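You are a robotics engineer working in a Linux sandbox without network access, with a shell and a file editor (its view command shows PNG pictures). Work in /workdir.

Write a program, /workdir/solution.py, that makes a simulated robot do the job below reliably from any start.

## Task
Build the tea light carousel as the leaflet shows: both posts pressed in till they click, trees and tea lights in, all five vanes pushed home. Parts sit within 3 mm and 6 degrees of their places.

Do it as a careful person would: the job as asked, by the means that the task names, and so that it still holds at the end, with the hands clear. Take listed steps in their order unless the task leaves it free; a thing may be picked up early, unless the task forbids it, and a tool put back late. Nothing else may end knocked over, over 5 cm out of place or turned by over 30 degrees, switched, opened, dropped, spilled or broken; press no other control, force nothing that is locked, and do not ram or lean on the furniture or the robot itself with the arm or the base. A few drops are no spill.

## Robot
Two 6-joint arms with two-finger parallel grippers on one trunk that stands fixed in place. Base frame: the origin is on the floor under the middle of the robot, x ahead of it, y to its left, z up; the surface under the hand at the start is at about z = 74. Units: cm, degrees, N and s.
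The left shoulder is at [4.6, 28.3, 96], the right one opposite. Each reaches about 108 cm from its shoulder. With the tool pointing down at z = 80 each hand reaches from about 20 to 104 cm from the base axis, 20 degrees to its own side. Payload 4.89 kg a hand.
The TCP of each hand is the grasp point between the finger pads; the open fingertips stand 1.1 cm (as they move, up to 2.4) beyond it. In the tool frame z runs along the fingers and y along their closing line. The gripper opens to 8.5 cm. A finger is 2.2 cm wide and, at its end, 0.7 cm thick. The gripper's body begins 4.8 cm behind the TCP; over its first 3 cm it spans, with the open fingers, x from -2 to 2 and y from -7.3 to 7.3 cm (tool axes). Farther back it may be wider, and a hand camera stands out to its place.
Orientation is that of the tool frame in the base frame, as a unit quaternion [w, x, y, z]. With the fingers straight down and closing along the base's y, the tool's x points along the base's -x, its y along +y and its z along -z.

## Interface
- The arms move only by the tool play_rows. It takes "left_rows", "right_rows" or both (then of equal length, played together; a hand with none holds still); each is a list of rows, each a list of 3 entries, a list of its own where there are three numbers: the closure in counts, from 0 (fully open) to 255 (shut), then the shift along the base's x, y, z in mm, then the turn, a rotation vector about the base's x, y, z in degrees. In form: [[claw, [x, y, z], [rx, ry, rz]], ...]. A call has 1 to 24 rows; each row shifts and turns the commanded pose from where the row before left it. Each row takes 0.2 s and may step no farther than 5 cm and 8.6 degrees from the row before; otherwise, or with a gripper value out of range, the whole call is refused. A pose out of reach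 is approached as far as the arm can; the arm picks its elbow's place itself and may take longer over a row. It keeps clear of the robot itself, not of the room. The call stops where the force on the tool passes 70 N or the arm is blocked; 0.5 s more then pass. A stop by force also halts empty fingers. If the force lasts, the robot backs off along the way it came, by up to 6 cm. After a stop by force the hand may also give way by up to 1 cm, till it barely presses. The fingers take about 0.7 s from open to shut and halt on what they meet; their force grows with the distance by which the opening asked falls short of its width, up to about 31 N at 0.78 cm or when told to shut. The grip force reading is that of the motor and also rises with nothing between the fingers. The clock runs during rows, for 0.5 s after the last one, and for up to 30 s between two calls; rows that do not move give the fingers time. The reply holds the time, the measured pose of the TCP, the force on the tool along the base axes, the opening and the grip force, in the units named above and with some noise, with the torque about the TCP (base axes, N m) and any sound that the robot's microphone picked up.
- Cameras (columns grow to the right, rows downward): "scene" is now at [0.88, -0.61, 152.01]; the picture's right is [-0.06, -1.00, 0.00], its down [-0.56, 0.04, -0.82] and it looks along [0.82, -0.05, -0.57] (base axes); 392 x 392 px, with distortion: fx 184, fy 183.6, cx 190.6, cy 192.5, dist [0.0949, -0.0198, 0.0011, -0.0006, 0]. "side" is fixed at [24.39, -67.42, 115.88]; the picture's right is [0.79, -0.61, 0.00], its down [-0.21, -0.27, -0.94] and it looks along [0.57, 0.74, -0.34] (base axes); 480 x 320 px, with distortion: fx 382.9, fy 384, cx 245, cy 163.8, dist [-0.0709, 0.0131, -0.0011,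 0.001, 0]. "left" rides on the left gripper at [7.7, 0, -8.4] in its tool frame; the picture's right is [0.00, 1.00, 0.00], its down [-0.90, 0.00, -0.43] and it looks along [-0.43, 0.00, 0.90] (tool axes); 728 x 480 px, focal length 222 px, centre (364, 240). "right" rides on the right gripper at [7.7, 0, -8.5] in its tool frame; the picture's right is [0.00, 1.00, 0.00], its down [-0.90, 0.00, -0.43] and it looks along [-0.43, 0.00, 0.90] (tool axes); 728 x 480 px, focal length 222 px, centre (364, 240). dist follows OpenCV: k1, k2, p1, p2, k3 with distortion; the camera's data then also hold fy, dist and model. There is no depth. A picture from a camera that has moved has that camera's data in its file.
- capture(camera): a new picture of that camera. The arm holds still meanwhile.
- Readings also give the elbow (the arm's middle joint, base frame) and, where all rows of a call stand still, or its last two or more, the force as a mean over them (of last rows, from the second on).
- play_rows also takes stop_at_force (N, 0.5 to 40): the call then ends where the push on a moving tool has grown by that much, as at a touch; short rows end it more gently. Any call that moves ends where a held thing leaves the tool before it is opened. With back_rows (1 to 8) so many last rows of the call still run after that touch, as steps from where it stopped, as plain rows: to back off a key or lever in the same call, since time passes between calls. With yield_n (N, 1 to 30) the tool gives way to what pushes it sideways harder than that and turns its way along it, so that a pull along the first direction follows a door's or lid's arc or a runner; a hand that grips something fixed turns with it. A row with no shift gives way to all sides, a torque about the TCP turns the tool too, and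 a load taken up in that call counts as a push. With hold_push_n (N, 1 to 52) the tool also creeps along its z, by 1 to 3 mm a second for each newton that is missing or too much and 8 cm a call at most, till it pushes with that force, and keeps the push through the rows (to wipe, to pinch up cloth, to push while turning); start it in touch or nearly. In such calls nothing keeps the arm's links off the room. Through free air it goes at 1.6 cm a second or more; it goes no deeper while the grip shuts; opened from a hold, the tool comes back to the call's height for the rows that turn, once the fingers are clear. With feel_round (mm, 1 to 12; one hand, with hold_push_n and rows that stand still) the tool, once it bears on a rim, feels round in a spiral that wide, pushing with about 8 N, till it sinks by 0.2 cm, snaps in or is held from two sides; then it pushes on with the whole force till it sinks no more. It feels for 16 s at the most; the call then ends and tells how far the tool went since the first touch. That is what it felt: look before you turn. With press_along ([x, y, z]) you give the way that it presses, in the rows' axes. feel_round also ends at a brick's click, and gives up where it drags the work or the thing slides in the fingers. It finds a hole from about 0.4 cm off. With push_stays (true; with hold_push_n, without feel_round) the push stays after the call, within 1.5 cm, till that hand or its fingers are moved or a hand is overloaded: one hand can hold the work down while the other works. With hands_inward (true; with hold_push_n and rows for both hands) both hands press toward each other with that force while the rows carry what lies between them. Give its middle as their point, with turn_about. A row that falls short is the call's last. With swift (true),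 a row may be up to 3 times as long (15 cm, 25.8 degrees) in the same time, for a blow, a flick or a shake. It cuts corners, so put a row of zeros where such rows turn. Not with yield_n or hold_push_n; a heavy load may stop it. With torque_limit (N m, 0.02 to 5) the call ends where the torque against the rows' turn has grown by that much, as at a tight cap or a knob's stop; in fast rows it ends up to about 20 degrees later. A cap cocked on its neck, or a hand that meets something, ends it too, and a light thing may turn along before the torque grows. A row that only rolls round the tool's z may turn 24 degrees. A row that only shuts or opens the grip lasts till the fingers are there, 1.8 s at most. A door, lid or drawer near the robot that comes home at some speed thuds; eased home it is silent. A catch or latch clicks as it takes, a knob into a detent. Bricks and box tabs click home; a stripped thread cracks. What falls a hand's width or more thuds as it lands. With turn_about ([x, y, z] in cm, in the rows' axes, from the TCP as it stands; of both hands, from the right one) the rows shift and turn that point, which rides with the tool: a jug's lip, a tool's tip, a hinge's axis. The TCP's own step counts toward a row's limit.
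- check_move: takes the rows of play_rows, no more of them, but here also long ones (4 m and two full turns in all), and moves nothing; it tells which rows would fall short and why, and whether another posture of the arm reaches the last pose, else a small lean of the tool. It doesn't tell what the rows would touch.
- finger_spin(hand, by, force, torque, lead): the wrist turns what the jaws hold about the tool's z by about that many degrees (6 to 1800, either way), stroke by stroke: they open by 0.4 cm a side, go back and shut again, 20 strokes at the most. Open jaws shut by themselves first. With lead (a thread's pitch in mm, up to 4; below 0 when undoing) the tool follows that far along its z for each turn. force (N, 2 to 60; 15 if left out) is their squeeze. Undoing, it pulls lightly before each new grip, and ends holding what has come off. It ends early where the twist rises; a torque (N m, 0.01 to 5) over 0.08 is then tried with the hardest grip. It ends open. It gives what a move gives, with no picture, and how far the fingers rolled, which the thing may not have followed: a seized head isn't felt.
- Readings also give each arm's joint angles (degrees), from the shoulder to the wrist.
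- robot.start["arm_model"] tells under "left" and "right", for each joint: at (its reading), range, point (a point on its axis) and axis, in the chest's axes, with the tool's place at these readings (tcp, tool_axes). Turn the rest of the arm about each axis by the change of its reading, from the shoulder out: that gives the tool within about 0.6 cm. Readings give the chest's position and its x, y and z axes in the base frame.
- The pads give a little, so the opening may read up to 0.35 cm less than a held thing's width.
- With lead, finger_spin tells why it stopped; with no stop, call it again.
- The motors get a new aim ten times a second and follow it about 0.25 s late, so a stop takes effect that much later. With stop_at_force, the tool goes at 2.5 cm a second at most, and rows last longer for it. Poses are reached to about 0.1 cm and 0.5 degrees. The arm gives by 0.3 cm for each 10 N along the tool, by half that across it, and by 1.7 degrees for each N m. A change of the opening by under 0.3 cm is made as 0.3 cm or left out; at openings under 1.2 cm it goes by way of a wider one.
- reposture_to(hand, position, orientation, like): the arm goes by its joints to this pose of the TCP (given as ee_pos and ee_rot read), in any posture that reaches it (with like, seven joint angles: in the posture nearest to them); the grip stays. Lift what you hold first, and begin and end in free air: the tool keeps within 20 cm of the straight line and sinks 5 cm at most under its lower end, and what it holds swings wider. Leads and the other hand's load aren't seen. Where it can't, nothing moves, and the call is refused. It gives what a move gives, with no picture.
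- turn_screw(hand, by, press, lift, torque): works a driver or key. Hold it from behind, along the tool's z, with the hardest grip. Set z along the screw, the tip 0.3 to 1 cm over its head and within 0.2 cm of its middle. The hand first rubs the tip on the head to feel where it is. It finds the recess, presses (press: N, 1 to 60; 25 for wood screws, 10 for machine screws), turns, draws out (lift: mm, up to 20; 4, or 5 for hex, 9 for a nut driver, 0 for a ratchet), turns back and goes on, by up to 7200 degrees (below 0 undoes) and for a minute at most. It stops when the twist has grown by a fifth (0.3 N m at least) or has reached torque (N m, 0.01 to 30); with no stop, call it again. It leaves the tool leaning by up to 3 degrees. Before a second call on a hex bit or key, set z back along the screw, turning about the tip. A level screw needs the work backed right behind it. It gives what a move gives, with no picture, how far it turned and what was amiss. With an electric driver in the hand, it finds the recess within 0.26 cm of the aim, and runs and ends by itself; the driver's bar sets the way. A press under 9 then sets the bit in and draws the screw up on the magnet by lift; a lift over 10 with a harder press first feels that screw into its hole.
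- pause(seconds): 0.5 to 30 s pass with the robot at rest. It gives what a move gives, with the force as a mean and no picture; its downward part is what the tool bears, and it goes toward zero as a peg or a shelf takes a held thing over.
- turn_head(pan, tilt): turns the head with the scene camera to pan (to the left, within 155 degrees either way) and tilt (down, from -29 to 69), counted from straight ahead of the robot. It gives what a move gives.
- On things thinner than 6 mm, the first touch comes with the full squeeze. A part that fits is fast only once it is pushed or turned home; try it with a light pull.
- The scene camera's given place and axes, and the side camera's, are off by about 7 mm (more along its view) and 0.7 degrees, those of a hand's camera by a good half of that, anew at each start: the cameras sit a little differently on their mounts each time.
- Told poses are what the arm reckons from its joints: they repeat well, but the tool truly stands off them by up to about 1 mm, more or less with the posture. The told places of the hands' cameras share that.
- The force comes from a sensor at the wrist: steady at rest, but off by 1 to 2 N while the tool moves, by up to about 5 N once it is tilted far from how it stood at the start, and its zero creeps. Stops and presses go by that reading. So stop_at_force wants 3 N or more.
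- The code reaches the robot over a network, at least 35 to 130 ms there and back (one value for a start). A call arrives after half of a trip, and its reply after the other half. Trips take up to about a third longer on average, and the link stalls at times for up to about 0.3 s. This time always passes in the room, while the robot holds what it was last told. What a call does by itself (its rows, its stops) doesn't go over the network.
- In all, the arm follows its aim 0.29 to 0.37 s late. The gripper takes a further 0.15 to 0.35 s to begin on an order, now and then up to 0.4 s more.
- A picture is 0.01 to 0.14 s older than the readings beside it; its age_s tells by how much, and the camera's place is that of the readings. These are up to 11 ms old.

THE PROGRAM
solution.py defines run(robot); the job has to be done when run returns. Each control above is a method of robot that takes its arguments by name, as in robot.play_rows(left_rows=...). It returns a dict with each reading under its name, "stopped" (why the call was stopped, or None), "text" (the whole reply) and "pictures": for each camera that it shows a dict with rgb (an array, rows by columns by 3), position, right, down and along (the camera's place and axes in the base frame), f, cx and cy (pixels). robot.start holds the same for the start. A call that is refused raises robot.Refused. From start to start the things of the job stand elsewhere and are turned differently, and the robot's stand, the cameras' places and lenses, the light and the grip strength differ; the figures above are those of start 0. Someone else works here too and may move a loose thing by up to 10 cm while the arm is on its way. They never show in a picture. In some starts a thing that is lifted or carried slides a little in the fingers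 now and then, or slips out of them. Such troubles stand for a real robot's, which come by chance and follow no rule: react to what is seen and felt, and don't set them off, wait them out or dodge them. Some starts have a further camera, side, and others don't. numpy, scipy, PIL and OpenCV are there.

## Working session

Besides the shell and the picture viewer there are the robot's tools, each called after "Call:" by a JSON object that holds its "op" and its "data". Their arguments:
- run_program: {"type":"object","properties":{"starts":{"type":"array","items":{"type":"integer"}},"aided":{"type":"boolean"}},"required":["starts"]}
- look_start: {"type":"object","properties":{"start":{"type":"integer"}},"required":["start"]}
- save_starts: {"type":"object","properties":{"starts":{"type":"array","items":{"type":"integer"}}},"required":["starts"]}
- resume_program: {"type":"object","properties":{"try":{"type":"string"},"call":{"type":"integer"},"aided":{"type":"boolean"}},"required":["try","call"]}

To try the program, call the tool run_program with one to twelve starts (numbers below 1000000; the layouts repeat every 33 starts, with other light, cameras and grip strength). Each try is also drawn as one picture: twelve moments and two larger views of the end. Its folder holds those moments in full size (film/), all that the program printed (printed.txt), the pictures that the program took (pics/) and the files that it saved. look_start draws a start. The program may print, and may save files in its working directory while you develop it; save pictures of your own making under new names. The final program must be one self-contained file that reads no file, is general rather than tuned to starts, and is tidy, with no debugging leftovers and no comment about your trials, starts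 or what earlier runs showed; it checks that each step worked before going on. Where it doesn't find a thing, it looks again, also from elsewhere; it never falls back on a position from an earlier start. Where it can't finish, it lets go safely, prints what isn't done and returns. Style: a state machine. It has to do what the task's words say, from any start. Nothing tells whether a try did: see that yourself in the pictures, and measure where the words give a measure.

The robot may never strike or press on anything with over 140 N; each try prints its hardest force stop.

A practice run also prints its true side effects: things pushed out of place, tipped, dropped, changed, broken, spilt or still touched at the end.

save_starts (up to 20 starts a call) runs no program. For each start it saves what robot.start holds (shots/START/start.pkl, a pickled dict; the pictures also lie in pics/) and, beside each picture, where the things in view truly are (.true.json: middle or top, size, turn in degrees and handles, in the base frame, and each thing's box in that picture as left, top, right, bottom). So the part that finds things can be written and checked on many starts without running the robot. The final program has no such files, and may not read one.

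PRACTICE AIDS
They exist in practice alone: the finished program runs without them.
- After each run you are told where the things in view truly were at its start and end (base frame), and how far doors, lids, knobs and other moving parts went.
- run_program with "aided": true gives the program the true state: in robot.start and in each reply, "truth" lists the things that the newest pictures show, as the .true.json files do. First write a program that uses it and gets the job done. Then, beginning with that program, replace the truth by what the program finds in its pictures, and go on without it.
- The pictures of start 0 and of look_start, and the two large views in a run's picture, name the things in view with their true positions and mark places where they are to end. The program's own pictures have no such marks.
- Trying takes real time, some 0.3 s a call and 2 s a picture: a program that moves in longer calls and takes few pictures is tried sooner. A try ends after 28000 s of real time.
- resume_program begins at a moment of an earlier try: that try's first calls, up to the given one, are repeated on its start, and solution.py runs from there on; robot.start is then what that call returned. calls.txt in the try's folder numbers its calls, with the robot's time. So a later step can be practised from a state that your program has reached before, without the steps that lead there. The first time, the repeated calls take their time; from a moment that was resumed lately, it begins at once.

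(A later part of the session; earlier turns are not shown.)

```bash
cd /workdir/src; cat c_view.py d_find.py
```

```text
# --------------------------------------------------------------------------- pictures and fitting

MOUNT = frame(turn([0, -25.5, 0]) @ turn([0, 0, 90]), (7.68, -0.01, -8.39))
MAT_COLOUR = np.log([90.0, 120.0, 165.0])


def log_colours(rgb):
    return np.log(cv2.GaussianBlur(rgb.astype(np.float32), (0, 0), 0.7) + 6)


def bluish(logs):
    return (logs[..., 2] - logs[..., 0] > 0.3) & (logs[..., 2] - logs[..., 1] > 0.08)


class Eye:
    """What is known about one hand's camera: its pose in the tool frame and its colour cast."""

    def __init__(self):
        self.mount = MOUNT.copy()
        self.cast = np.zeros(3)

    def balance(self, views):
        """Takes the colour cast from the blue mat."""
        logs = np.array([log_colours(view.rgb)[::3, ::3] for view in views]).reshape(-1, 3)
        mat = logs[bluish(logs) & (logs[:, 2] > 4.3)]
        if len(mat) > 500:
            self.cast = np.median(mat, 0) - MAT_COLOUR


class View:
    """One picture of a hand camera."""

    def __init__(self, picture, eye, width):
        axes = np.column_stack([picture[axis] for axis in ("right", "down", "along")])
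        camera = frame(Rotation.from_matrix(axes).as_matrix(), picture["position"])
        self.eye, self.tool, self.width = eye, camera @ inverse(MOUNT), width
        self.f, self.centre = picture["f"], np.array([picture["cx"], picture["cy"]]) - 0.5
        self.rgb = picture["rgb"].astype(np.float32)

    @cached_property
    def paints(self):
        """Each pixel's colour class."""
        red, green, blue = np.moveaxis(log_colours(self.rgb) - self.eye.cast, -1, 0)
        a, b = red - green, blue - green
        rules = {BLUE: (b - a > 0.36) & (b > 0.14),
                 GREEN: (a < -0.17) & (b < -0.04),
                 RED: (a > 0.22) & (b > -0.35 * a),
                 YELLOW: (b < -0.3) & (b < -0.12 - 2.3 * a),
                 BROWN: (a > 0.11 - 0.5 * b) & (a > 0.13),
                 WOOD: (b - a < -0.055) & (green > 4.1),
                 WHITE: green > 4.9}
        paints = np.select(list(rules.values()), list(rules), DULL).astype(np.uint8)
        rows, columns = np.mgrid[0:paints.shape[0]:4, 0:paints.shape[1]:4] + 1.5
        far = self.pose[:3, 3] + 30 * self.rays(np.column_stack([columns.ravel(), rows.ravel()]))
        hidden = ~self.shows(far).reshape(rows.shape)
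        paints[np.kron(hidden, np.ones((4, 4), bool))[:paints.shape[0], :paints.shape[1]]] = UNSEEN
        return paints

    def overlook(self, board, things):
        """Blanks out the board's wooden rim and some known things, so that they don't pass for the spindle."""
        rows, columns = np.nonzero(self.paints == WOOD)
        spots = self.at_height(np.column_stack([columns, rows]), board.pose[2, 3])
        known = np.abs(np.max(np.abs(carry(inverse(board.pose), spots)[:, :2]) - MAT_HALF, 1) - 0.75) < 1.3
        for thing in things:
            known |= thing.clearance(self.at_height(np.column_stack([columns, rows]), thing.middle[2])) < 1.0
        self.paints[rows[known], columns[known]] = UNSEEN

    @property
    def pose(self):
        return self.tool @ self.eye.mount

    def project(self, points):
        local = carry(inverse(self.pose), points)
        return self.centre + self.f * local[..., :2] / np.maximum(local[..., 2:], 1e-3)

    def rays(self, pixels):
        flat = (np.asarray(pixels, float) - self.centre) / self.f
        return unit(np.concatenate([flat, np.ones_like(flat[..., :1])], -1) @ self.pose[:3, :3].T)

    def at_height(self, pixels, z):
        rays, origin = self.rays(pixels), self.pose[:3, 3]
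        return origin + rays * ((z - origin[2]) / np.minimum(rays[..., 2:], -1e-3))

    def frames(self, pixels, border=3):
        size = np.array(self.rgb.shape[1::-1])
        return np.all((pixels >= border) & (pixels < size - border), -1)

    def shows(self, points):
        """Which points lie in the picture and are not behind the fingers."""
        hidden = behind_gripper(self.eye.mount[:3, 3], carry(inverse(self.tool), points), self.width)
        return self.frames(self.project(points)) & ~hidden

    def colours(self, pixels):
        pixels = pixels.astype(np.float32)
        return cv2.remap(self.rgb, pixels[..., 0], pixels[..., 1], cv2.INTER_CUBIC, borderMode=cv2.BORDER_REPLICATE)


class Match:
    """The picture's edges that lie across the edges of a posed shape."""

    def __init__(self, shape, pose, view, span, others=()):
        self.view = view
        points, tangents, outward, kinds = shape.seen_from(carry(inverse(pose), view.pose[:3, 3]))
        world = carry(pose, points)
        pixels = view.project(world)
        along = view.project(carry(pose, points + 0.01 * tangents)) - pixels
        keep = view.shows(world) & (np.linalg.norm(along, axis=1) > 0.02)
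        for other in others:
            keep[keep] = ~other.hides(view.pose[:3, 3], world[keep])
        self.points, self.kinds, pixels, along = points[keep], kinds[keep], pixels[keep], unit(along[keep])
        self.count = len(pixels)
        if not self.count:
            return
        across = along[:, ::-1] * [1, -1]
        out = view.project(carry(pose, self.points + 0.01 * outward[keep])) - pixels
        self.across = across * np.where(np.sum(across * out, 1) < 0, -1, 1)[:, None]
        self.pixels = pixels
        offsets = np.arange(-round(2 * span) - 5, round(2 * span) + 6) * 0.5
        line = pixels[:, None] + offsets[None, :, None] * self.across[:, None]
        profile = np.maximum(sum(view.colours(line + s * along[:, None]) for s in (-0.8, 0.0, 0.8)) / 3, 0)
        slope = np.linalg.norm(ndimage.gaussian_filter1d(profile, 1.0, axis=1, order=1), axis=2)
        before, here, after = slope[:, 4:-6], slope[:, 5:-5], slope[:, 6:-4]
        peak = (here > before) & (here >= after)
        self.offsets = offsets[5:-5] + 0.25 * (before - after) / np.minimum(before - 2 * here + after, -1e-6) * peak
        inner, outer = (profile[:, :-10] + profile[:, 2:-8]) / 2, (profile[:, 8:-2] + profile[:, 10:]) / 2
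        light_in, light_out = inner.sum(2) + 40, outer.sum(2) + 40
        tint = np.linalg.norm((inner + 13) / light_in[..., None] - (outer + 13) / light_out[..., None], axis=2)
        step = np.log(light_out / light_in)
        kind = self.kinds[:, None]
        strength = np.where(kind == HOLE, 1.6 * np.maximum(-step, 0) + 2 * tint * (step < 0),
                            6 * tint + np.where(kind == CREASE, 1.2, 0.5) * np.abs(step))
        sharp = np.clip(here / (0.1 * np.linalg.norm(outer - inner, axis=2) + 1), 0, 1) ** 2
        self.strength = peak * sharp * np.tanh(strength) ** 2 * view.frames(line[:, 5:-5], 1)

    def residuals(self, pose, sigma):
        """For each sample: how far its likeliest edge lies, the weight of that, and the sample in camera axes."""
        world = carry(pose, self.points)
        gaps = self.offsets - np.sum((self.view.project(world) - self.pixels) * self.across, 1)[:, None]
        likely = self.strength * np.exp(-0.5 * (gaps / sigma) ** 2)
        best = likely.argmax(1)[:, None]
        weight = np.take_along_axis(likely, best, 1)[:, 0]
        local = carry(inverse(self.view.pose), world)
        slope = np.column_stack([self.across, -np.sum(self.across * local[:, :2], 1) / local[:, 2]])
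        return np.take_along_axis(gaps, best, 1)[:, 0], weight / (weight + 0.08), local, slope * self.view.f / local[:, 2:]


class Thing:
    """A shape at a pose."""

    def __init__(self, kind, pose):
        self.kind, self.pose, self.shape = kind, pose, SHAPES[kind]
        low = (self.shape.blocks[:, :3] - self.shape.blocks[:, 3:6] - self.shape.blocks[:, 6:] * [1, 1, 0]).min(0)
        high = (self.shape.blocks[:, :3] + self.shape.blocks[:, 3:6] + self.shape.blocks[:, 6:] * [1, 1, 0]).max(0)
        self.centre, self.half = (low + high) / 2, (high - low) / 2

    @property
    def middle(self):
        return carry(self.pose, self.centre)

    @property
    def tilt(self):
        return angle_between(self.pose[:3, 2], UP)

    def clearance(self, points, radii=0.0, cap=4.0):
        """Distance of balls from this thing, up to cap."""
        local = carry(inverse(self.pose), points)
        radii = np.broadcast_to(radii, local.shape[:-1])
        near = (np.abs(local - self.centre) - self.half).max(-1) < cap + radii
        gaps = np.full(near.shape, cap)
        gaps[near] = np.minimum(self.shape.distance(local[near]) - radii[near], cap)
        return gaps

    def hides(self, eye, points):
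        """Which points this thing hides from eye."""
        sight = unit(eye - points)
        radius = np.linalg.norm(self.half)
        depth = np.sum((self.middle - points) * sight, 1)
        hidden = (np.linalg.norm(self.middle - points - depth[:, None] * sight, axis=1) < radius) & (depth > -radius)
        steps = np.maximum(depth[hidden, None] + np.arange(-radius, radius, 0.2), 0.15)
        rays = points[hidden, None] + steps[..., None] * sight[hidden, None]
        hidden[hidden] = (self.clearance(rays, cap=0.2) < 0.02).any(1)
        return hidden


class Group:
    """Things that are fitted as one shape; their poses are given in the group's frame."""

    is_round = False

    def __init__(self, members):
        self.members = members

    def seen_from(self, eye):
        found = []
        for thing in self.members:
            points, tangents, outward, kinds = thing.shape.seen_from(carry(inverse(thing.pose), eye))
            points, R = carry(thing.pose, points), thing.pose[:3, :3]
            keep = np.ones(len(points), bool)
            for other in self.members:
                if other is not thing:
                    keep[keep] = ~other.hides(eye, points[keep])
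            found.append((points[keep], tangents[keep] @ R.T, outward[keep] @ R.T, kinds[keep]))
        return [np.concatenate(column) for column in zip(*found)]


FINE = (2.0, 1.3, 0.9, 0.7)
WIDE = (6.0, 4.0, 3.0) + FINE
PIXEL_NOISE = 1.5


def nudged(pose, step):
    """The pose shifted by step[:3] and turned about its origin by step[3:]."""
    return frame(turn(step[3:6]) @ pose[:3, :3], pose[:3, 3] + step[:3])


def leeway(shift, tilt, spin=None, axes=None):
    """How far a pose may be off, in cm and degrees along the given axes, as an information matrix."""
    sigmas = np.concatenate([np.broadcast_to(shift, 3), np.broadcast_to(tilt, 2), [np.max(tilt) if spin is None else spin]])
    both = np.kron(np.eye(2), np.eye(3) if axes is None else axes[:3, :3])
    return both @ np.diag(sigmas ** -2.0) @ both.T


def equations(match, pose, sigma):
    """Weighted pixel gaps, and their slopes by the pose and by the camera's mount."""
    gaps, weights, local, slope = match.residuals(pose, sigma)
    root = np.sqrt(weights) / max(PIXEL_NOISE, sigma)
    world = slope @ match.view.pose[:3, :3].T
    by_pose = np.hstack([world, np.radians(np.cross(match.points @ pose[:3, :3].T, world))])
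    by_mount = -np.hstack([slope, np.radians(np.cross(local, slope))])
    return gaps * root, by_pose * root[:, None], by_mount * root[:, None]


def fit(shape, guess, views, prior, sigmas=FINE, others=(), start=None):
    """The pose near guess at which the shape's edges best meet those in the views, and the share that does."""
    pose = guess if start is None else start
    if shape.is_round:    # its turn about its own axis cannot be seen
        prior = prior + leeway(np.inf, np.inf, 0.1, guess)
    for sigma in sigmas:
        matches = [m for m in (Match(shape, pose, view, 2.5 * sigma + 1, others) for view in views) if m.count]
        if not matches:
            return pose, 0.0
        for _ in range(3):
            off = np.concatenate([guess[:3, 3] - pose[:3, 3], turn_of(guess[:3, :3] @ pose[:3, :3].T)])
            normal, pull = prior.copy(), prior @ off
            for match in matches:
                gaps, slopes, _ = equations(match, pose, sigma)
                normal += slopes.T @ slopes
                pull += slopes.T @ gaps
            pose = nudged(pose, np.linalg.solve(normal, pull))
    weights = np.concatenate([match.residuals(pose, 0.7)[1] for match in matches])
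    return pose, float(weights.sum() / max(len(weights), 25))


def fit_mount(eye, things, views):
    """Finds the camera's mount, together with the poses of level things, from views with different turns."""
    first, guesses = eye.mount.copy(), [thing.pose for thing in things]
    size = 6 * (len(things) + 1)
    for sigma in (7.0, 5.0, 4.0, 3.0, 2.0, 1.5, 1.0, 0.8):
        matches = [(i, Match(thing.shape, thing.pose, view, 2.5 * sigma + 1)) for i, thing in enumerate(things) for view in views]
        for _ in range(3):
            normal, pull = np.zeros((size, size)), np.zeros(size)
            back = inverse(eye.mount) @ first
            offs = [np.concatenate([back[:3, 3], turn_of(back[:3, :3])])]
            offs += [np.concatenate([g[:3, 3] - t.pose[:3, 3], turn_of(g[:3, :3] @ t.pose[:3, :3].T)]) for g, t in zip(guesses, things)]
            for k, off in enumerate(offs):
                prior = leeway(1.0, 0.03, 3.0) if k else leeway(0.6, 0.6)
                normal[6 * k:6 * k + 6, 6 * k:6 * k + 6] = prior
                pull[6 * k:6 * k + 6] = prior @ off
            for i, match in matches:
                if match.count:
                    gaps, by_pose, by_mount = equations(match, things[i].pose, sigma)
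                    slopes = np.zeros((len(gaps), size))
                    slopes[:, :6], slopes[:, 6 * i + 6:6 * i + 12] = by_mount, by_pose
                    normal += slopes.T @ slopes
                    pull += slopes.T @ gaps
            step = np.linalg.solve(normal, pull).reshape(-1, 6)
            eye.mount = eye.mount @ frame(turn(step[0, 3:]), step[0, :3])
            for thing, change in zip(things, step[1:]):
                thing.pose = nudged(thing.pose, change)
    return min(np.mean(match.residuals(things[0].pose, 0.7)[1]) if match.count else 0.0 for i, match in matches if i == 0)



# --------------------------------------------------------------------------- finding things

def circle(radius, z, count, at=(0.0, 0.0)):
    phi = np.linspace(0, 2 * np.pi, count, endpoint=False)
    return [(at[0] + radius * np.cos(a), at[1] + radius * np.sin(a), z) for a in phi]


def lattice(xs, ys, zs):
    return [(x, y, z) for x in xs for y in ys for z in zs]


def leanings(tilts, step):
    """Turns that lean an upright thing by each tilt toward all sides, about step degrees apart."""
    return [turn([0, 0, yaw]) @ turn([0, tilt, 0]) for tilt in tilts
            for yaw in np.linspace(0, 360, max(1, round(360 / step * np.sin(np.radians(tilt)))), endpoint=False)]


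def attitudes(yaws, pitches, rolls):
    return [turn([0, 0, yaw]) @ turn([0, pitch, 0]) @ turn([roll, 0, 0]) for yaw in yaws for pitch in pitches for roll in rolls]


class Pattern:
    """How a part shows in colour: groups of points on it and beside it, and the ways in which it may lie."""

    def __init__(self, anchor, turns, on, beside):
        self.anchor, self.turns, self.key = np.array(anchor, float), np.array(turns), on[0][0]
        groups = [(c, p, 1 / len(on)) for c, p in on] + [(c, p, -0.8 / len(beside)) for c, p in beside]
        self.points = np.vstack([points for _, points, _ in groups])
        self.colours = np.concatenate([[colour] * len(points) for colour, points, _ in groups])
        self.weights = np.concatenate([[share / len(points)] * len(points) for _, points, share in groups])
        self.coloured = self.points[self.weights > 0]


PATTERNS = {
    "base": Pattern((0, 0, 0.6), attitudes(range(0, 180, 4), [0], [0]),
                    [(YELLOW, circle(0.5, 0.6, 4) + circle(1.5, 0.2, 8, (CUP_SPAN, 0)) + circle(1.5, 0.2, 8, (-CUP_SPAN, 0))),
                     (WOOD, circle(3.0, 0, 8) + circle(2.8, 0, 8, (0, 5.5)) + circle(2.8, 0, 8, (0, -5.5)))],
                    [(WOOD, circle(10.0, 0, 20)), (YELLOW, circle(2.7, 0.2, 8, (CUP_SPAN, 0)) + circle(2.7, 0.2, 8, (-CUP_SPAN, 0)))]),
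    "turntable": Pattern((2.0, 0, 0.6), attitudes(range(0, 360, 90), [-12, 0, 12], [-12, 0, 12]),
                         [(WHITE, circle(2.0, 0.6, 6) + circle(3.7, 0.6, 14))],
                         [(WHITE, circle(4.8, 0.6, 16) + circle(0.6, 2.0, 4))]),
    "tree": Pattern((0, 0, 2.0), leanings([0, 20, 40, 60, 80, 98], 12),
                    [(GREEN, circle(0.7, 1.1, 6) + circle(0.4, 2.2, 4) + lattice([0], [0], [1.0, 3.0, 3.6, 4.2]))],
                    [(GREEN, circle(1.6, 1.2, 6) + circle(1.3, 2.9, 6) + circle(0.9, 4.3, 6) + circle(0.7, 0.1, 6))]),
    "light": Pattern((0, 0, 1.5), leanings([0, 14, 28], 14),
                     [(YELLOW, circle(0.7, 1.5, 4) + circle(1.4, 1.5, 10))], [(YELLOW, circle(2.3, 1.5, 12))]),
    "post": Pattern((0, 0, 6.7), leanings([0, 6, 14, 25, 40, 55, 65, 73, 81, 89], 7),
                    [(RED, lattice([0], [0], np.linspace(1.6, 11.8, 12)))],
                    [(RED, [p for z in (3, 6.7, 10.4) for p in circle(1.3, z, 4)] + lattice([0], [0], [0.2, 0.7, 12.7, 13.2]))]),
    "spindle": Pattern((0, 0, 7.5), leanings([0, 5, 11, 20, 35, 50, 62, 70, 77, 84, 90], 6),
                       [(WOOD, lattice([0], [0], np.linspace(0.6, 14.6, 12)))],
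                       [(WOOD, [p for z in (2.5, 7.5, 12.5) for p in circle(1.1, z, 4)] + lattice([0], [0], [-0.9, -0.5, 15.5, 15.9]))]),
    "bridge": Pattern((3.6, 0, 0.7), attitudes(range(0, 180, 5), [-14, -7, 0, 7, 14], [-22, 0, 22]),
                      [(WOOD, lattice([-8.2, -5.5, -3.5, -1.5, 1.5, 3.5, 5.5, 8.2], [-0.85, 0.85], [0.7]))],
                      [(WOOD, lattice([-7, -3.5, 0, 3.5, 7], [-1.9, 1.9], [0.9]) + lattice([-9.3, 9.3], [-0.8, 0, 0.8], [0.9]))]),
    "hub": Pattern((0, 0, 1.7), leanings([0, 14, 28], 14),
                   [(WOOD, circle(1.0, 1.7, 4) + circle(2.1, 1.7, 10))],
                   [(WOOD, circle(3.2, 1.8, 14) + circle(2.1, 3.0, 6))]),
    "vane": Pattern((7.4, 0, 0), attitudes(range(0, 360, 10), [-30, -15, 0, 15, 30], [-30, 0, 30]),
                    [(RED, lattice([7.0, 7.8], [-1.3, 0, 1.3], [0])),
                     (WOOD, lattice([4.5, 6.0], [-1.3, 1.3], [0]) + lattice([2.2], [-0.8, 0.8], [0]) + [(0.6, 0, 0)])],
                    [(RED, lattice([6.0, 8.8], [-1.2, 1.2], [0]) + lattice([7.4], [-2.4, 2.4], [0])),
                     (WOOD, lattice([3.0, 5.5], [-2.3, 2.3], [0]) + lattice([0.6], [-1.2, 1.2], [0]))]),
}


class Votes:
    """For each cell of a box of space: the share of the views within some distance that see each colour there."""

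    STEP = 0.4

    def __init__(self, views, low, high, within):
        self.low = np.asarray(low, float)
        x, y, z = np.ix_(*(np.arange(a, b, self.STEP, dtype=np.float32) for a, b in zip(low, high)))
        counts = np.zeros((UNSEEN, x.size, y.size, z.size), np.uint8)
        for view in views:
            u, v, w = ((row[0] * x + row[3]) + row[1] * y + row[2] * z for row in inverse(view.pose)[:3].astype(np.float32))
            near = (u * u + v * v + w * w < within ** 2) & (w > 1)
            scale = np.float32(view.f) / np.maximum(w, 1)
            u, v = (scale * a + np.float32(c) for a, c in zip((u, v), view.centre))
            paints = cv2.remap(view.paints, u.reshape(x.size, -1), v.reshape(x.size, -1), cv2.INTER_NEAREST, borderValue=UNSEEN)
            paints = np.where(near, paints.reshape(w.shape), UNSEEN)
            for colour in range(UNSEEN):
                counts[colour] += paints == colour
        self.seen = counts.sum(0, dtype=np.uint8)
        self.shares = counts / np.maximum(self.seen, 2).astype(np.float32)

    def places(self, cells):
        return self.low + self.STEP * np.stack(np.unravel_index(cells, self.seen.shape), -1)

    def level(self, z):
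        """The shares of the layer of cells at height z."""
        return self.shares[..., int(round((z - self.low[2]) / self.STEP))]

    def search(self, kind):
        """Yields poses for the places that match the kind's pattern, the best first."""
        pattern, shares = PATTERNS[kind], self.shares.ravel()
        strides = np.array(self.seen.strides) // self.seen.itemsize
        cells = np.flatnonzero(self.shares[pattern.key] > 0.55)
        best, which = np.zeros(len(cells)), np.zeros(len(cells), int)
        gate = np.flatnonzero(pattern.weights > 0)[[0, -1]]
        for index, R in enumerate(pattern.turns):
            offsets = np.round((pattern.points - pattern.anchor) @ R.T / self.STEP).astype(int) @ strides
            offsets += pattern.colours * self.seen.size
            hopeful = np.flatnonzero(shares.take(cells[:, None] + offsets[gate], mode="clip").sum(1) > 0.7)
            scores = shares.take(cells[hopeful, None] + offsets, mode="clip") @ pattern.weights
            better = scores > best[hopeful]
            best[hopeful[better]], which[hopeful[better]] = scores[better], index
        turns = pattern.turns[which]
        origins = self.places(cells) - turns @ pattern.anchor
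        middles = origins + turns @ pattern.coloured.mean(0)
        while best.max(initial=0) > 0.25:
            i = best.argmax()
            yield frame(turns[i], origins[i])
            best[np.linalg.norm(middles - middles[i], axis=1) < 1.9] = 0


LYING_TILT = {"tree": 99.0, "post": 90.0, "spindle": 90.0}
SLID = [frame(None, z * UP) for z in (0, -1, 1, -2, 2)]
LOOKALIKES = {"turntable": [yawed(spin) for spin in range(0, 180, 20)], "hub": [yawed(spin) for spin in range(0, 72, 12)],
              "post": SLID + [frame(turn([180, 0, 0]), POST_LENGTH * UP)], "spindle": SLID}
RECOGNISED, CERTAIN = 0.45, 0.62


def likely_poses(kind, pose):
    """The pose itself, and those that the part's colours can be mistaken for."""
    middle, axis = PATTERNS[kind].coloured.mean(0), pose[:3, 2]
    tilt = angle_between(axis, UP)
    axes = [UP] if tilt > 4 else []
    if kind in LYING_TILT and tilt > 15:
        axes += [turn([0, 0, heading(axis) + side]) @ turn([0, LYING_TILT[kind], 0]) @ UP for side in (0, -25, 25, 180)]
    turns = [swing(axis, other) @ pose[:3, :3] for other in axes]
    return [pose] + [frame(R, carry(pose, middle) - R @ middle) for R in turns]


def best_fit(shape, guesses, views, prior, sigmas, others):
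    return max((fit(shape, guess, views, prior, sigmas, others) for guess in guesses), key=lambda result: result[1])


def settle(kind, rough, views, others):
    """Fits a roughly known part to the views; gives its pose and the share of its edges that are seen there."""
    pose, support = best_fit(SHAPES[kind], likely_poses(kind, rough), views, leeway(0.7, 12.0), WIDE, others)
    if kind in LOOKALIKES and support > 0.3:
        guesses = [pose @ change for change in LOOKALIKES[kind]]
        return best_fit(SHAPES[kind], guesses, views, leeway((0.1, 0.1, 0.5), 2.0, 10.0, pose), WIDE[2:], others)
    return pose, support
```

```bash
cd /workdir/src; cat e_room.py f_arm.py
```

```text
# --------------------------------------------------------------------------- the room

TABLE_HEIGHT = 74.0
SIDE_ROOM = 68.0           # the arms stay within this distance of the board's middle, sideways
FAR = 4.0                  # gaps wider than this are all alike


def disc(radius):
    size = 2 * round(radius / Votes.STEP) + 1
    return cv2.getStructuringElement(cv2.MORPH_ELLIPSE, (size, size))


def tidied(mask, close, clear):
    """The mask with its gaps filled and its specks removed, up to the given radii."""
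    mask = cv2.morphologyEx(mask.astype(np.uint8), cv2.MORPH_CLOSE, disc(close))
    return cv2.morphologyEx(mask, cv2.MORPH_OPEN, disc(clear)) > 0


def nearest(views, spot):
    return sorted(views, key=lambda view: np.linalg.norm(view.pose[:3, 3] - spot))[:4]


class Room:
    """Where the table, the board, the kit's parts and the clutter round them are."""

    def __init__(self):
        self.table, self.table_edge = TABLE_HEIGHT, 0.0
        self.board = None
        self.parts = []
        self.phantoms = []    # what a close look has shown to be no part
        self.clutter, self.clutter_corner = np.full((1, 1, 1), np.inf), np.zeros(3)

    @property
    def mat(self):
        return self.table + MAT_RISE

    def others(self, *parts):
        return [part for part in self.parts if part not in parts]

    def find_board(self, views):
        """Looks for a blue rectangle of the mat's size; tells whether there is one."""
        votes = Votes(views, (35, -90, self.mat), (125, 90, self.mat + 0.1), within=80.0)
        labels, count = ndimage.label(tidied(votes.level(self.mat)[BLUE] > 0.45, 1.2, 0.8))
        for label in range(1, count + 1):
            corners = cv2.boxPoints(cv2.minAreaRect(np.argwhere(labels == label).astype(np.float32))) * Votes.STEP
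            short, long = sorted((corners[1] - corners[0], corners[2] - corners[1]), key=np.linalg.norm)
            if np.all(np.abs(np.linalg.norm([short, long], axis=1) - 2 * MAT_HALF) < 4.0):
                self.board = Thing("board", yawed(wrap(heading(long) - 90, 180), votes.low + [*corners.mean(0), 0]))
                return True
        return False

    def votes_round_board(self, views, height, within):
        middle = self.board.pose[:3, 3]
        return Votes(views, middle - [28, 58, MAT_RISE], middle + [32, 58, height], within)

    def map_clutter(self, views):
        """Notes the table's near edge, the racks on the board and the bulky things beside it."""
        votes = self.votes_round_board(views, 3.0, 75.0)
        shape = votes.seen.shape
        ground = votes.places(np.arange(votes.seen.size).reshape(shape)[..., 0])
        local = carry(inverse(self.board.pose), ground)[..., :2]
        on_board = np.all(np.abs(local) < MAT_HALF + BOARD_RIM, -1)
        before = (np.abs(local[..., 1]) < MAT_HALF[1]) & (local[..., 0] < 0) & ~on_board
        bare = votes.level(self.table)[DULL] > 0.6
        rows = np.flatnonzero(before.sum(1) > 50)
        rows = rows[(bare & before).sum(1)[rows] > 0.45 * before.sum(1)[rows]]
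        self.table_edge = min(ground[rows, 0, 0].min(initial=np.inf), ground[on_board, 0].min()) - 0.5
        racks = tidied(votes.level(self.mat + RACK_RISE - 0.3)[BROWN] > 0.45, 1.2, 0.8) & on_board
        plain = np.maximum(*(votes.level(z)[[BLUE, DULL]].sum(0) for z in (self.table + 0.4, self.table + 2.4)))
        beside = ~on_board & (ground[..., 0] > self.table_edge + 8) & (votes.seen[..., 2] >= 3)
        heaps = tidied((plain < 0.25) & beside, 1.2, 2.8)
        heaps = ndimage.distance_transform_edt(ndimage.binary_fill_holes(heaps)) * Votes.STEP
        tops = np.where(heaps > 0, self.table + 2 + 2.5 * heaps, np.where(racks, self.mat + RACK_RISE, 0))
        solid = votes.low[2] + Votes.STEP * np.arange(80) < tops[..., None]
        self.clutter = ndimage.distance_transform_edt(~solid, Votes.STEP).astype(np.float32) - Votes.STEP / 2
        self.clutter_corner = votes.low

    def clutter_distance(self, points):
        cells = np.moveaxis((points - self.clutter_corner) / Votes.STEP, -1, 0)
        return ndimage.map_coordinates(self.clutter, cells, order=1, mode="constant", cval=99.0)

    def gaps(self, points, radii, skip=()):
        """How far sets of balls with centres (..., n, 3) stay from each obstacle, as an array (obstacle, ...)."""
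        ahead, above = self.table_edge - points[..., 0], points[..., 2] - self.table
        table = np.hypot(np.maximum(ahead, 0), np.maximum(above, 0)) + np.minimum(np.maximum(ahead, above), 0)
        gaps = [table - radii, self.clutter_distance(points) - radii]
        if self.board:
            gaps.append(SIDE_ROOM - np.abs(points[..., 1] - self.board.pose[1, 3]) - radii)
            gaps += [thing.clearance(points, radii, FAR) for thing in [self.board] + self.others(*skip)]
        return np.minimum([gap.min(-1) for gap in gaps], FAR)

    def elbow_room(self, points, part):
        """How far points are from the clutter and from all parts but one."""
        return np.min([self.clutter_distance(points)] + [other.clearance(points, cap=20.0) for other in self.others(part)], 0)

    def settle(self, part, views):
        """Fits a loose part to the views, and gives the share of its edges that are seen."""
        pose, support = settle(part.kind, part.pose, views, self.others(part))
        if part.kind == "spindle" and pose[2, 2] > 0.9 and pose[2, 3] < self.mat + 2.8:
            pose = shifted(pose, (self.mat - pose[2, 3]) * pose[:3, 2] / pose[2, 2])    # the rack hides its foot
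        if part.kind in ("light", "hub") and 0.99 < pose[2, 2]:    # their lean is hard to see
            upright = frame(swing(pose[:3, 2], UP) @ pose[:3, :3], pose[:3, 3])
            upright, backing = fit(part.shape, upright, views, leeway(0.2, 0.03, 3.0), WIDE[2:], self.others(part))
            if backing > support - 0.06:
                pose, support = upright, backing
        middle = carry(pose, part.centre)
        if part.kind == "vane" and pose[2, 2] > 0.99 and abs(middle[2] - self.mat - part.half[2]) < 0.3:    # flat on the mat
            pose = yawed(heading(pose[:3, 0]), (*middle[:2], self.mat + part.half[2])) @ frame(None, -part.centre)
        part.pose = pose
        return support

    def could_hold(self, part, slack=0.0):
        """Whether a part can really be where it seems to be: borne by something, and not in the place of something else."""
        centres, radii = carry(part.pose, part.shape.balls[:, :3]), part.shape.balls[:, 3]
        others = self.others(part)
        gaps = np.array([self.clutter_distance(centres) - radii] + [other.clearance(centres, radii) for other in others])
        heights = np.minimum(centres[:, 2] - radii - self.table, self.board.clearance(centres, radii))
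        rise = heights.max() if part.kind == "spindle" else heights.min()
        if np.min(centres[:, 2] - radii) < self.table - 1.0 or (rise > 1.3 + slack and gaps.min() > 0.6 + slack):
            return False
        local = carry(inverse(self.board.pose), centres)
        on_rim = (np.abs(np.max(np.abs(local[:, :2]) - MAT_HALF, 1) - BOARD_RIM / 2) < 1.0) & (local[:, 2] < 0.9)
        if on_rim.mean() > 0.8 or part.middle[0] < self.table_edge - 1 or self.clutter_distance(part.middle[None])[0] < -0.15:
            return False
        return not any(np.mean(gap < -0.55) > 0.25 or np.linalg.norm(other.middle - part.middle) < 1.2 for other, gap in zip(others, gaps[1:]))

    def identify(self, kind, count, votes, views):
        """Adds up to count parts of a kind, those that both colours and edges speak for, and gives them."""
        found, doubtful = [], []

        def accept(part):
            if len(found) < count and self.could_hold(part):
                found.append(part)
                self.parts.append(part)

        for pose in votes.search(kind):
            if len(found) == count or len(doubtful) > 14:
                break
            part = Thing(kind, pose)
            if self.could_hold(part, slack=1.5):
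                middle = part.middle
                support = self.settle(part, nearest(views, middle)) * (np.linalg.norm(part.middle - middle) < 3.5)
                support *= 0.8 ** sum(other.kind == kind and np.linalg.norm(other.middle - middle) < 2.5 for other in self.phantoms)
                if support > CERTAIN:
                    accept(part)
                else:
                    doubtful.append((support, part))
        for support, part in sorted(doubtful, key=lambda candidate: -candidate[0]):
            if support > RECOGNISED:
                accept(part)
        return found


# --------------------------------------------------------------------------- the arm

FULL_WIDTH = 8.5
LINK_RADIUS = 5.2
ROUTE_GAP = 1.6            # wanted between the arm and anything else, away from a route's ends
ROUTE_HEIGHT = 8.0         # wanted between the TCP and the mat, away from a route's ends
LIGHT_PUSH = 1.2           # the loose base stands firm against this force at the hub
PARK = np.array([44.0, 44.0, 104.0])


class Setback(Exception):
    """A step went wrong in a way that calls for a fresh look."""


class Dropped(Setback):
    """The part has left the fingers."""


class Arm:
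    """One arm: its moves, its fingers and its camera."""

    def __init__(self, robot, hand, room):
        self.robot, self.hand, self.room = robot, hand, room
        self.side = 1 if hand == "left" else -1
        self.kinematics = Kinematics(robot.start, hand)
        self.eye = Eye()
        self.reading = robot.start
        self.aim = self.pose
        self.claw = 0
        self.held = None
        self.in_hand = self.as_gripped = None
        self.clicked = False
        self.bias = np.array([0.02, 0.0])    # how far beyond and beside its seat a part has to be aimed

    @property
    def pose(self):
        w, x, y, z = self.reading[self.hand + "_ee_rot"]
        return frame(Rotation.from_quat([x, y, z, w]).as_matrix(), self.reading[self.hand + "_ee_pos"])

    @property
    def width(self):
        return self.reading[self.hand + "_width"]

    @property
    def force(self):
        return np.array(self.reading.get(self.hand + "_mean force", self.reading[self.hand + "_force"]))

    def play(self, poses, still=0, touch=None):
        """Plays a row for each pose. Tells whether the tool got there without the touch that was looked out for."""
        poses = list(poses)
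        poses += [poses[-1] if poses else self.aim] * still
        options = {"stop_at_force": touch} if touch else {}
        for first in range(0, len(poses), 24):
            chain = [self.aim] + poses[first:first + 24]
            rows = [[self.claw, (10 * (B[:3, 3] - A[:3, 3])).tolist(), turn_of(B[:3, :3] @ A[:3, :3].T).tolist()]
                    for A, B in zip(chain, chain[1:])]
            self.reading = self.robot.play_rows(**{self.hand + "_rows": rows}, **options)
            self.aim = chain[-1]
            self.clicked |= any(row.startswith("heard") and ("snap" in row or "click" in row) for row in self.reading["text"].splitlines())
            stopped = self.reading["stopped"]
            if stopped or apart(self.aim, self.pose)[0] > 2.5:
                way = unit(chain[-1][:3, 3] - chain[0][:3, 3])
                self.aim = shifted(self.aim, way * (way @ (self.pose - self.aim)[:3, 3])) if touch else self.pose
            if self.held and ("left the tool" in (stopped or "") or self.width < HOLDS[self.held.kind].least):
                raise Dropped(f"the {self.held.kind} slipped out of the fingers")
            if stopped and not touch:
                raise Setback(stopped)
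            if stopped:
                return False
        return True

    def arrive(self, poses, touch=None):
        """Like play, for poses that end in free air: it makes sure that the tool stands at the last one."""
        for _ in range(3):
            if not self.play(poses, still=2, touch=touch):
                return False
            distance, angle = apart(poses[-1], self.pose)
            if distance < 0.14 and angle < 0.8:
                self.aim = blend(self.aim, self.pose, 0.3)
                break
            self.aim = self.pose
            poses = line(self.aim, poses[-1], 1.0)
        if distance > 0.5 or angle > 2.5:
            raise Setback("the arm did not get where it was sent")
        return True

    def slide(self, goal, step=1.0):
        self.arrive(line(self.aim, goal, step))

    def feel(self, goal, step, touch):
        """Moves straight toward goal; tells whether it got there without meeting anything."""
        return self.play(line(self.aim, goal, step), touch=touch)

    def probe(self, goal, step, rest):
        """Moves toward goal till a light resistance is met; the force is weighed against rest after each step."""
        way = unit((goal - self.aim)[:3, 3])
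        for pose in line(self.aim, goal, step):
            if (rest - self.force) @ way < LIGHT_PUSH:
                self.play([pose], still=2)

    def relax(self):
        """Stops pushing on what the tool bears on."""
        self.play(line(self.aim, self.pose, 0.5))

    def set_fingers(self, width):
        self.claw = int(np.clip(round((FULL_WIDTH - width) * 30), 0, 255))

    def grip(self, width):
        self.set_fingers(width)
        self.play([], still=2)

    def picture(self):
        return View(self.robot.capture(camera=self.hand)["pictures"][self.hand], self.eye, self.width)

    def judge(self, poses, width, skip=(), load=None):
        """For tool poses: the postures, the margin of reach, and the gap to each obstacle.

        load is a part's shape and its pose in the tool frame.
        """
        balls = gripper_balls(width)
        balls[:, 3] += np.where(balls[:, 2] < fingertip(width) - 3.5, 0.4, 0)
        if load:
            shape, in_hand = load
            balls = np.vstack([balls, np.column_stack([carry(in_hand, shape.balls[:, :3]), shape.balls[:, 3]])])
        q, reach = self.kinematics.solve(poses)
        joints = self.kinematics.place(q)[1]
        links = np.concatenate([joints, (joints[..., 1:, :] + joints[..., :-1, :]) / 2], -2)
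        centres = np.concatenate([balls[:, :3] @ np.swapaxes(poses[..., :3, :3], -1, -2) + poses[..., None, :3, 3], links], -2)
        radii = np.concatenate([balls[:, 3], np.full(links.shape[-2], LINK_RADIUS)])
        other_hand = np.linalg.norm(centres[..., :2] - PARK[:2] * [1, -self.side], axis=-1) - radii - 16
        return q, np.minimum(reach, other_hand.min(-1)), self.room.gaps(centres, radii, skip)

    def leg(self, A, B):
        """Poses from A to B with the TCP on the straight line and the wrist's joints turning evenly."""
        distance, angle = apart(A, B)
        (a, b), _ = self.kinematics.solve(np.array([A, B]))
        if angle < 20 and abs(a[5] - b[5]) < 120:
            return np.array(line(A, B, 1.0))
        shares = np.linspace(0, 1, 2 + int(max(distance, np.abs(b - a)[[0, 3, 4, 5]].sum() / 3.5)))[1:, None]
        poses = self.kinematics.place(a + shares * (b - a))[0]
        poses[:, :3, 3] = A[:3, 3] + shares * (B[:3, 3] - A[:3, 3])
        poses[-1] = B
        return poses

    def route(self, goal, width):
        """The shortest of some simple ways to goal that keeps clear of everything, as legs of poses with their reach and gaps."""
        skip = (self.held,)
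        load = self.held and (self.held.shape, self.in_hand)
        ends = np.array([self.aim, goal])
        _, end_reach, end_gaps = self.judge(ends, width, skip, load)
        end_gaps = np.minimum(0.7 * end_gaps, end_gaps - 0.1)
        gates = []
        for end in ends:
            home = unit((self.kinematics.shoulder - end[:3, 3]) * [1, 1, 0])
            offsets = [rise * UP + back * home for rise, back in
                       ((0, 0), (2, 0), (4, 0), (8, 0), (14, 0), (21, 0), (4, 4), (9, 7), (16, 10), (23, 12), (1, 8), (4, 16), (0, 24))]
            gates.append([shifted(end, offset) for offset in offsets + [-6 * end[:3, 2], -12 * end[:3, 2]]])
        judged = {}

        def clear_leg(key, A, B, roomy):
            if key not in judged:
                poses = self.leg(A, B)
                judged[key] = poses, *self.judge(poses, width, skip, load)[1:]
            poses, reach, gaps = judged[key]
            away = np.linalg.norm(poses[:, None, :3, 3] - ends[:, :3, 3], axis=2)
            wanted = np.minimum((end_gaps[:, None] + 0.2 * roomy * away).min(2), ROUTE_GAP if roomy else ROUTE_GAP / 2)
            lowest = np.minimum((ends[:, 2, 3] - 0.5 + 0.4 * away).min(1), self.room.mat + ROUTE_HEIGHT)
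            return np.all(gaps >= wanted) and np.all(poses[:, 2, 3] > lowest) and reach.min() > min(0.1, end_reach.min() - 0.1)

        def length(pair):
            stops = np.array([ends[0], gates[0][pair[0]], gates[1][pair[1]], ends[1]])[:, :3, 3]
            return np.linalg.norm(np.diff(stops, axis=0), axis=1).sum()

        for roomy in (True, False):    # if need be, the first and last legs may pass closer to things
            for i, j in sorted(np.ndindex(len(gates[0]), len(gates[1])), key=length):
                legs = [((i, None), ends[0], gates[0][i], roomy)] * (i > 0) + [((None, j), gates[1][j], ends[1], roomy)] * (j > 0)
                if all(clear_leg(*leg) for leg in legs + [((i, j), gates[0][i], gates[1][j], True)]):
                    return [judged[key] for key in ((i, None), (i, j), (None, j)) if key in judged]
        return None

    def travel(self, goal):
        """Goes to goal by a clear route, slowly where it is close to something. Tells whether there is a route."""
        legs = self.route(goal, self.width if self.held else max(self.width, FULL_WIDTH - self.claw / 30))
        if not legs:
            return False
        rows, last = [], self.aim
        for poses, _, gaps in legs:
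            steps = np.clip(1.3 * gaps.min(0), 1.0, 3.2 if self.held else 4.6)
            for pose, following, step in zip(poses, poses[1:], steps):
                distance, angle = apart(last, following)
                if distance > step or angle > 8.4:
                    rows += line(last, pose, 4.9, 8.5)
                    last = pose
            rows += line(last, poses[-1], 4.9, 8.5) + [poses[-1]]
            last = poses[-1]
        self.arrive(rows[:-1])
        return True

    def park(self):
        goal = frame(tool_turn(0, 10), PARK * [1, self.side, 1])
        self.set_fingers(FULL_WIDTH)
        if apart(self.aim, goal)[0] > 1.0 and not self.travel(goal):
            raise Setback(f"the {self.hand} arm has no clear way back")

    def picture_from(self, poses):
        """A list with a picture from the first of these tool poses that can be reached, or an empty one."""
        _, reach, gaps = self.judge(np.array(poses), FULL_WIDTH)
        for pose in np.array(poses)[(reach > 0.5) & (gaps.min(0) > 2.2)]:
            if self.travel(pose):
                return [self.picture()]
        return []

    def look(self, spots, distance, count=2, skip=(), slant=38.0, rolling=False):
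        """Pictures of some spots from about that distance and slant, each from another side."""
        middle = spots.mean(0)
        ahead = heading(middle - self.kinematics.shoulder)
        turns = np.array([tool_turn(ahead + yaw, pitch, roll) for yaw in range(-75, 76, 25)
                          for pitch in range(0, 61, 15) for roll in (0, -75, 75, -150, 150)])
        ranges = np.repeat(distance * np.array([1.0, 1.25, 1.6]), len(turns))
        turns = np.tile(turns, (3, 1, 1))
        sights = turns @ turn([0, -11, 0])[:, 2]
        eyes = middle - ranges[:, None] * sights
        poses = np.array([frame(R, eye - R @ MOUNT[:3, 3]) for R, eye in zip(turns, eyes)])
        q, reach, gaps = self.judge(poses, FULL_WIDTH)
        lines = spots[:, None, None] + np.arange(1.0, 12.0, 0.8)[:, None] * unit(eyes - spots[:, None])[:, :, None]
        hidden = np.mean(self.room.gaps(lines, 0.0, skip).min(0) < 0.25, 0)
        cost = 3 * (ranges / distance - 1) + 5 * hidden + np.abs(np.degrees(np.arccos(-sights[:, 2])) - slant) / 30
        cost[(reach < 0.8) | (gaps.min(0) < 2.2)] = np.inf
        self.set_fingers(FULL_WIDTH)
        views = []
        for _ in range(count + 6):
            best = np.argmin(cost + np.abs(q - self.kinematics.solve(self.aim)[0]).sum(1) / 300)
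            if len(views) == count or np.isinf(cost[best]):
                break
            if self.travel(poses[best]):
                if self.width < FULL_WIDTH - 0.3:
                    self.grip(FULL_WIDTH)
                views.append(self.picture())
                cost += 3 * np.exp(-np.degrees(np.arccos(np.clip(sights @ sights[best], -1, 1))) / 30)
                cost += 4 * rolling * np.exp(-np.abs(q[:, 5] - q[best, 5]) / 50)
            cost[best] = np.inf
        return views
```

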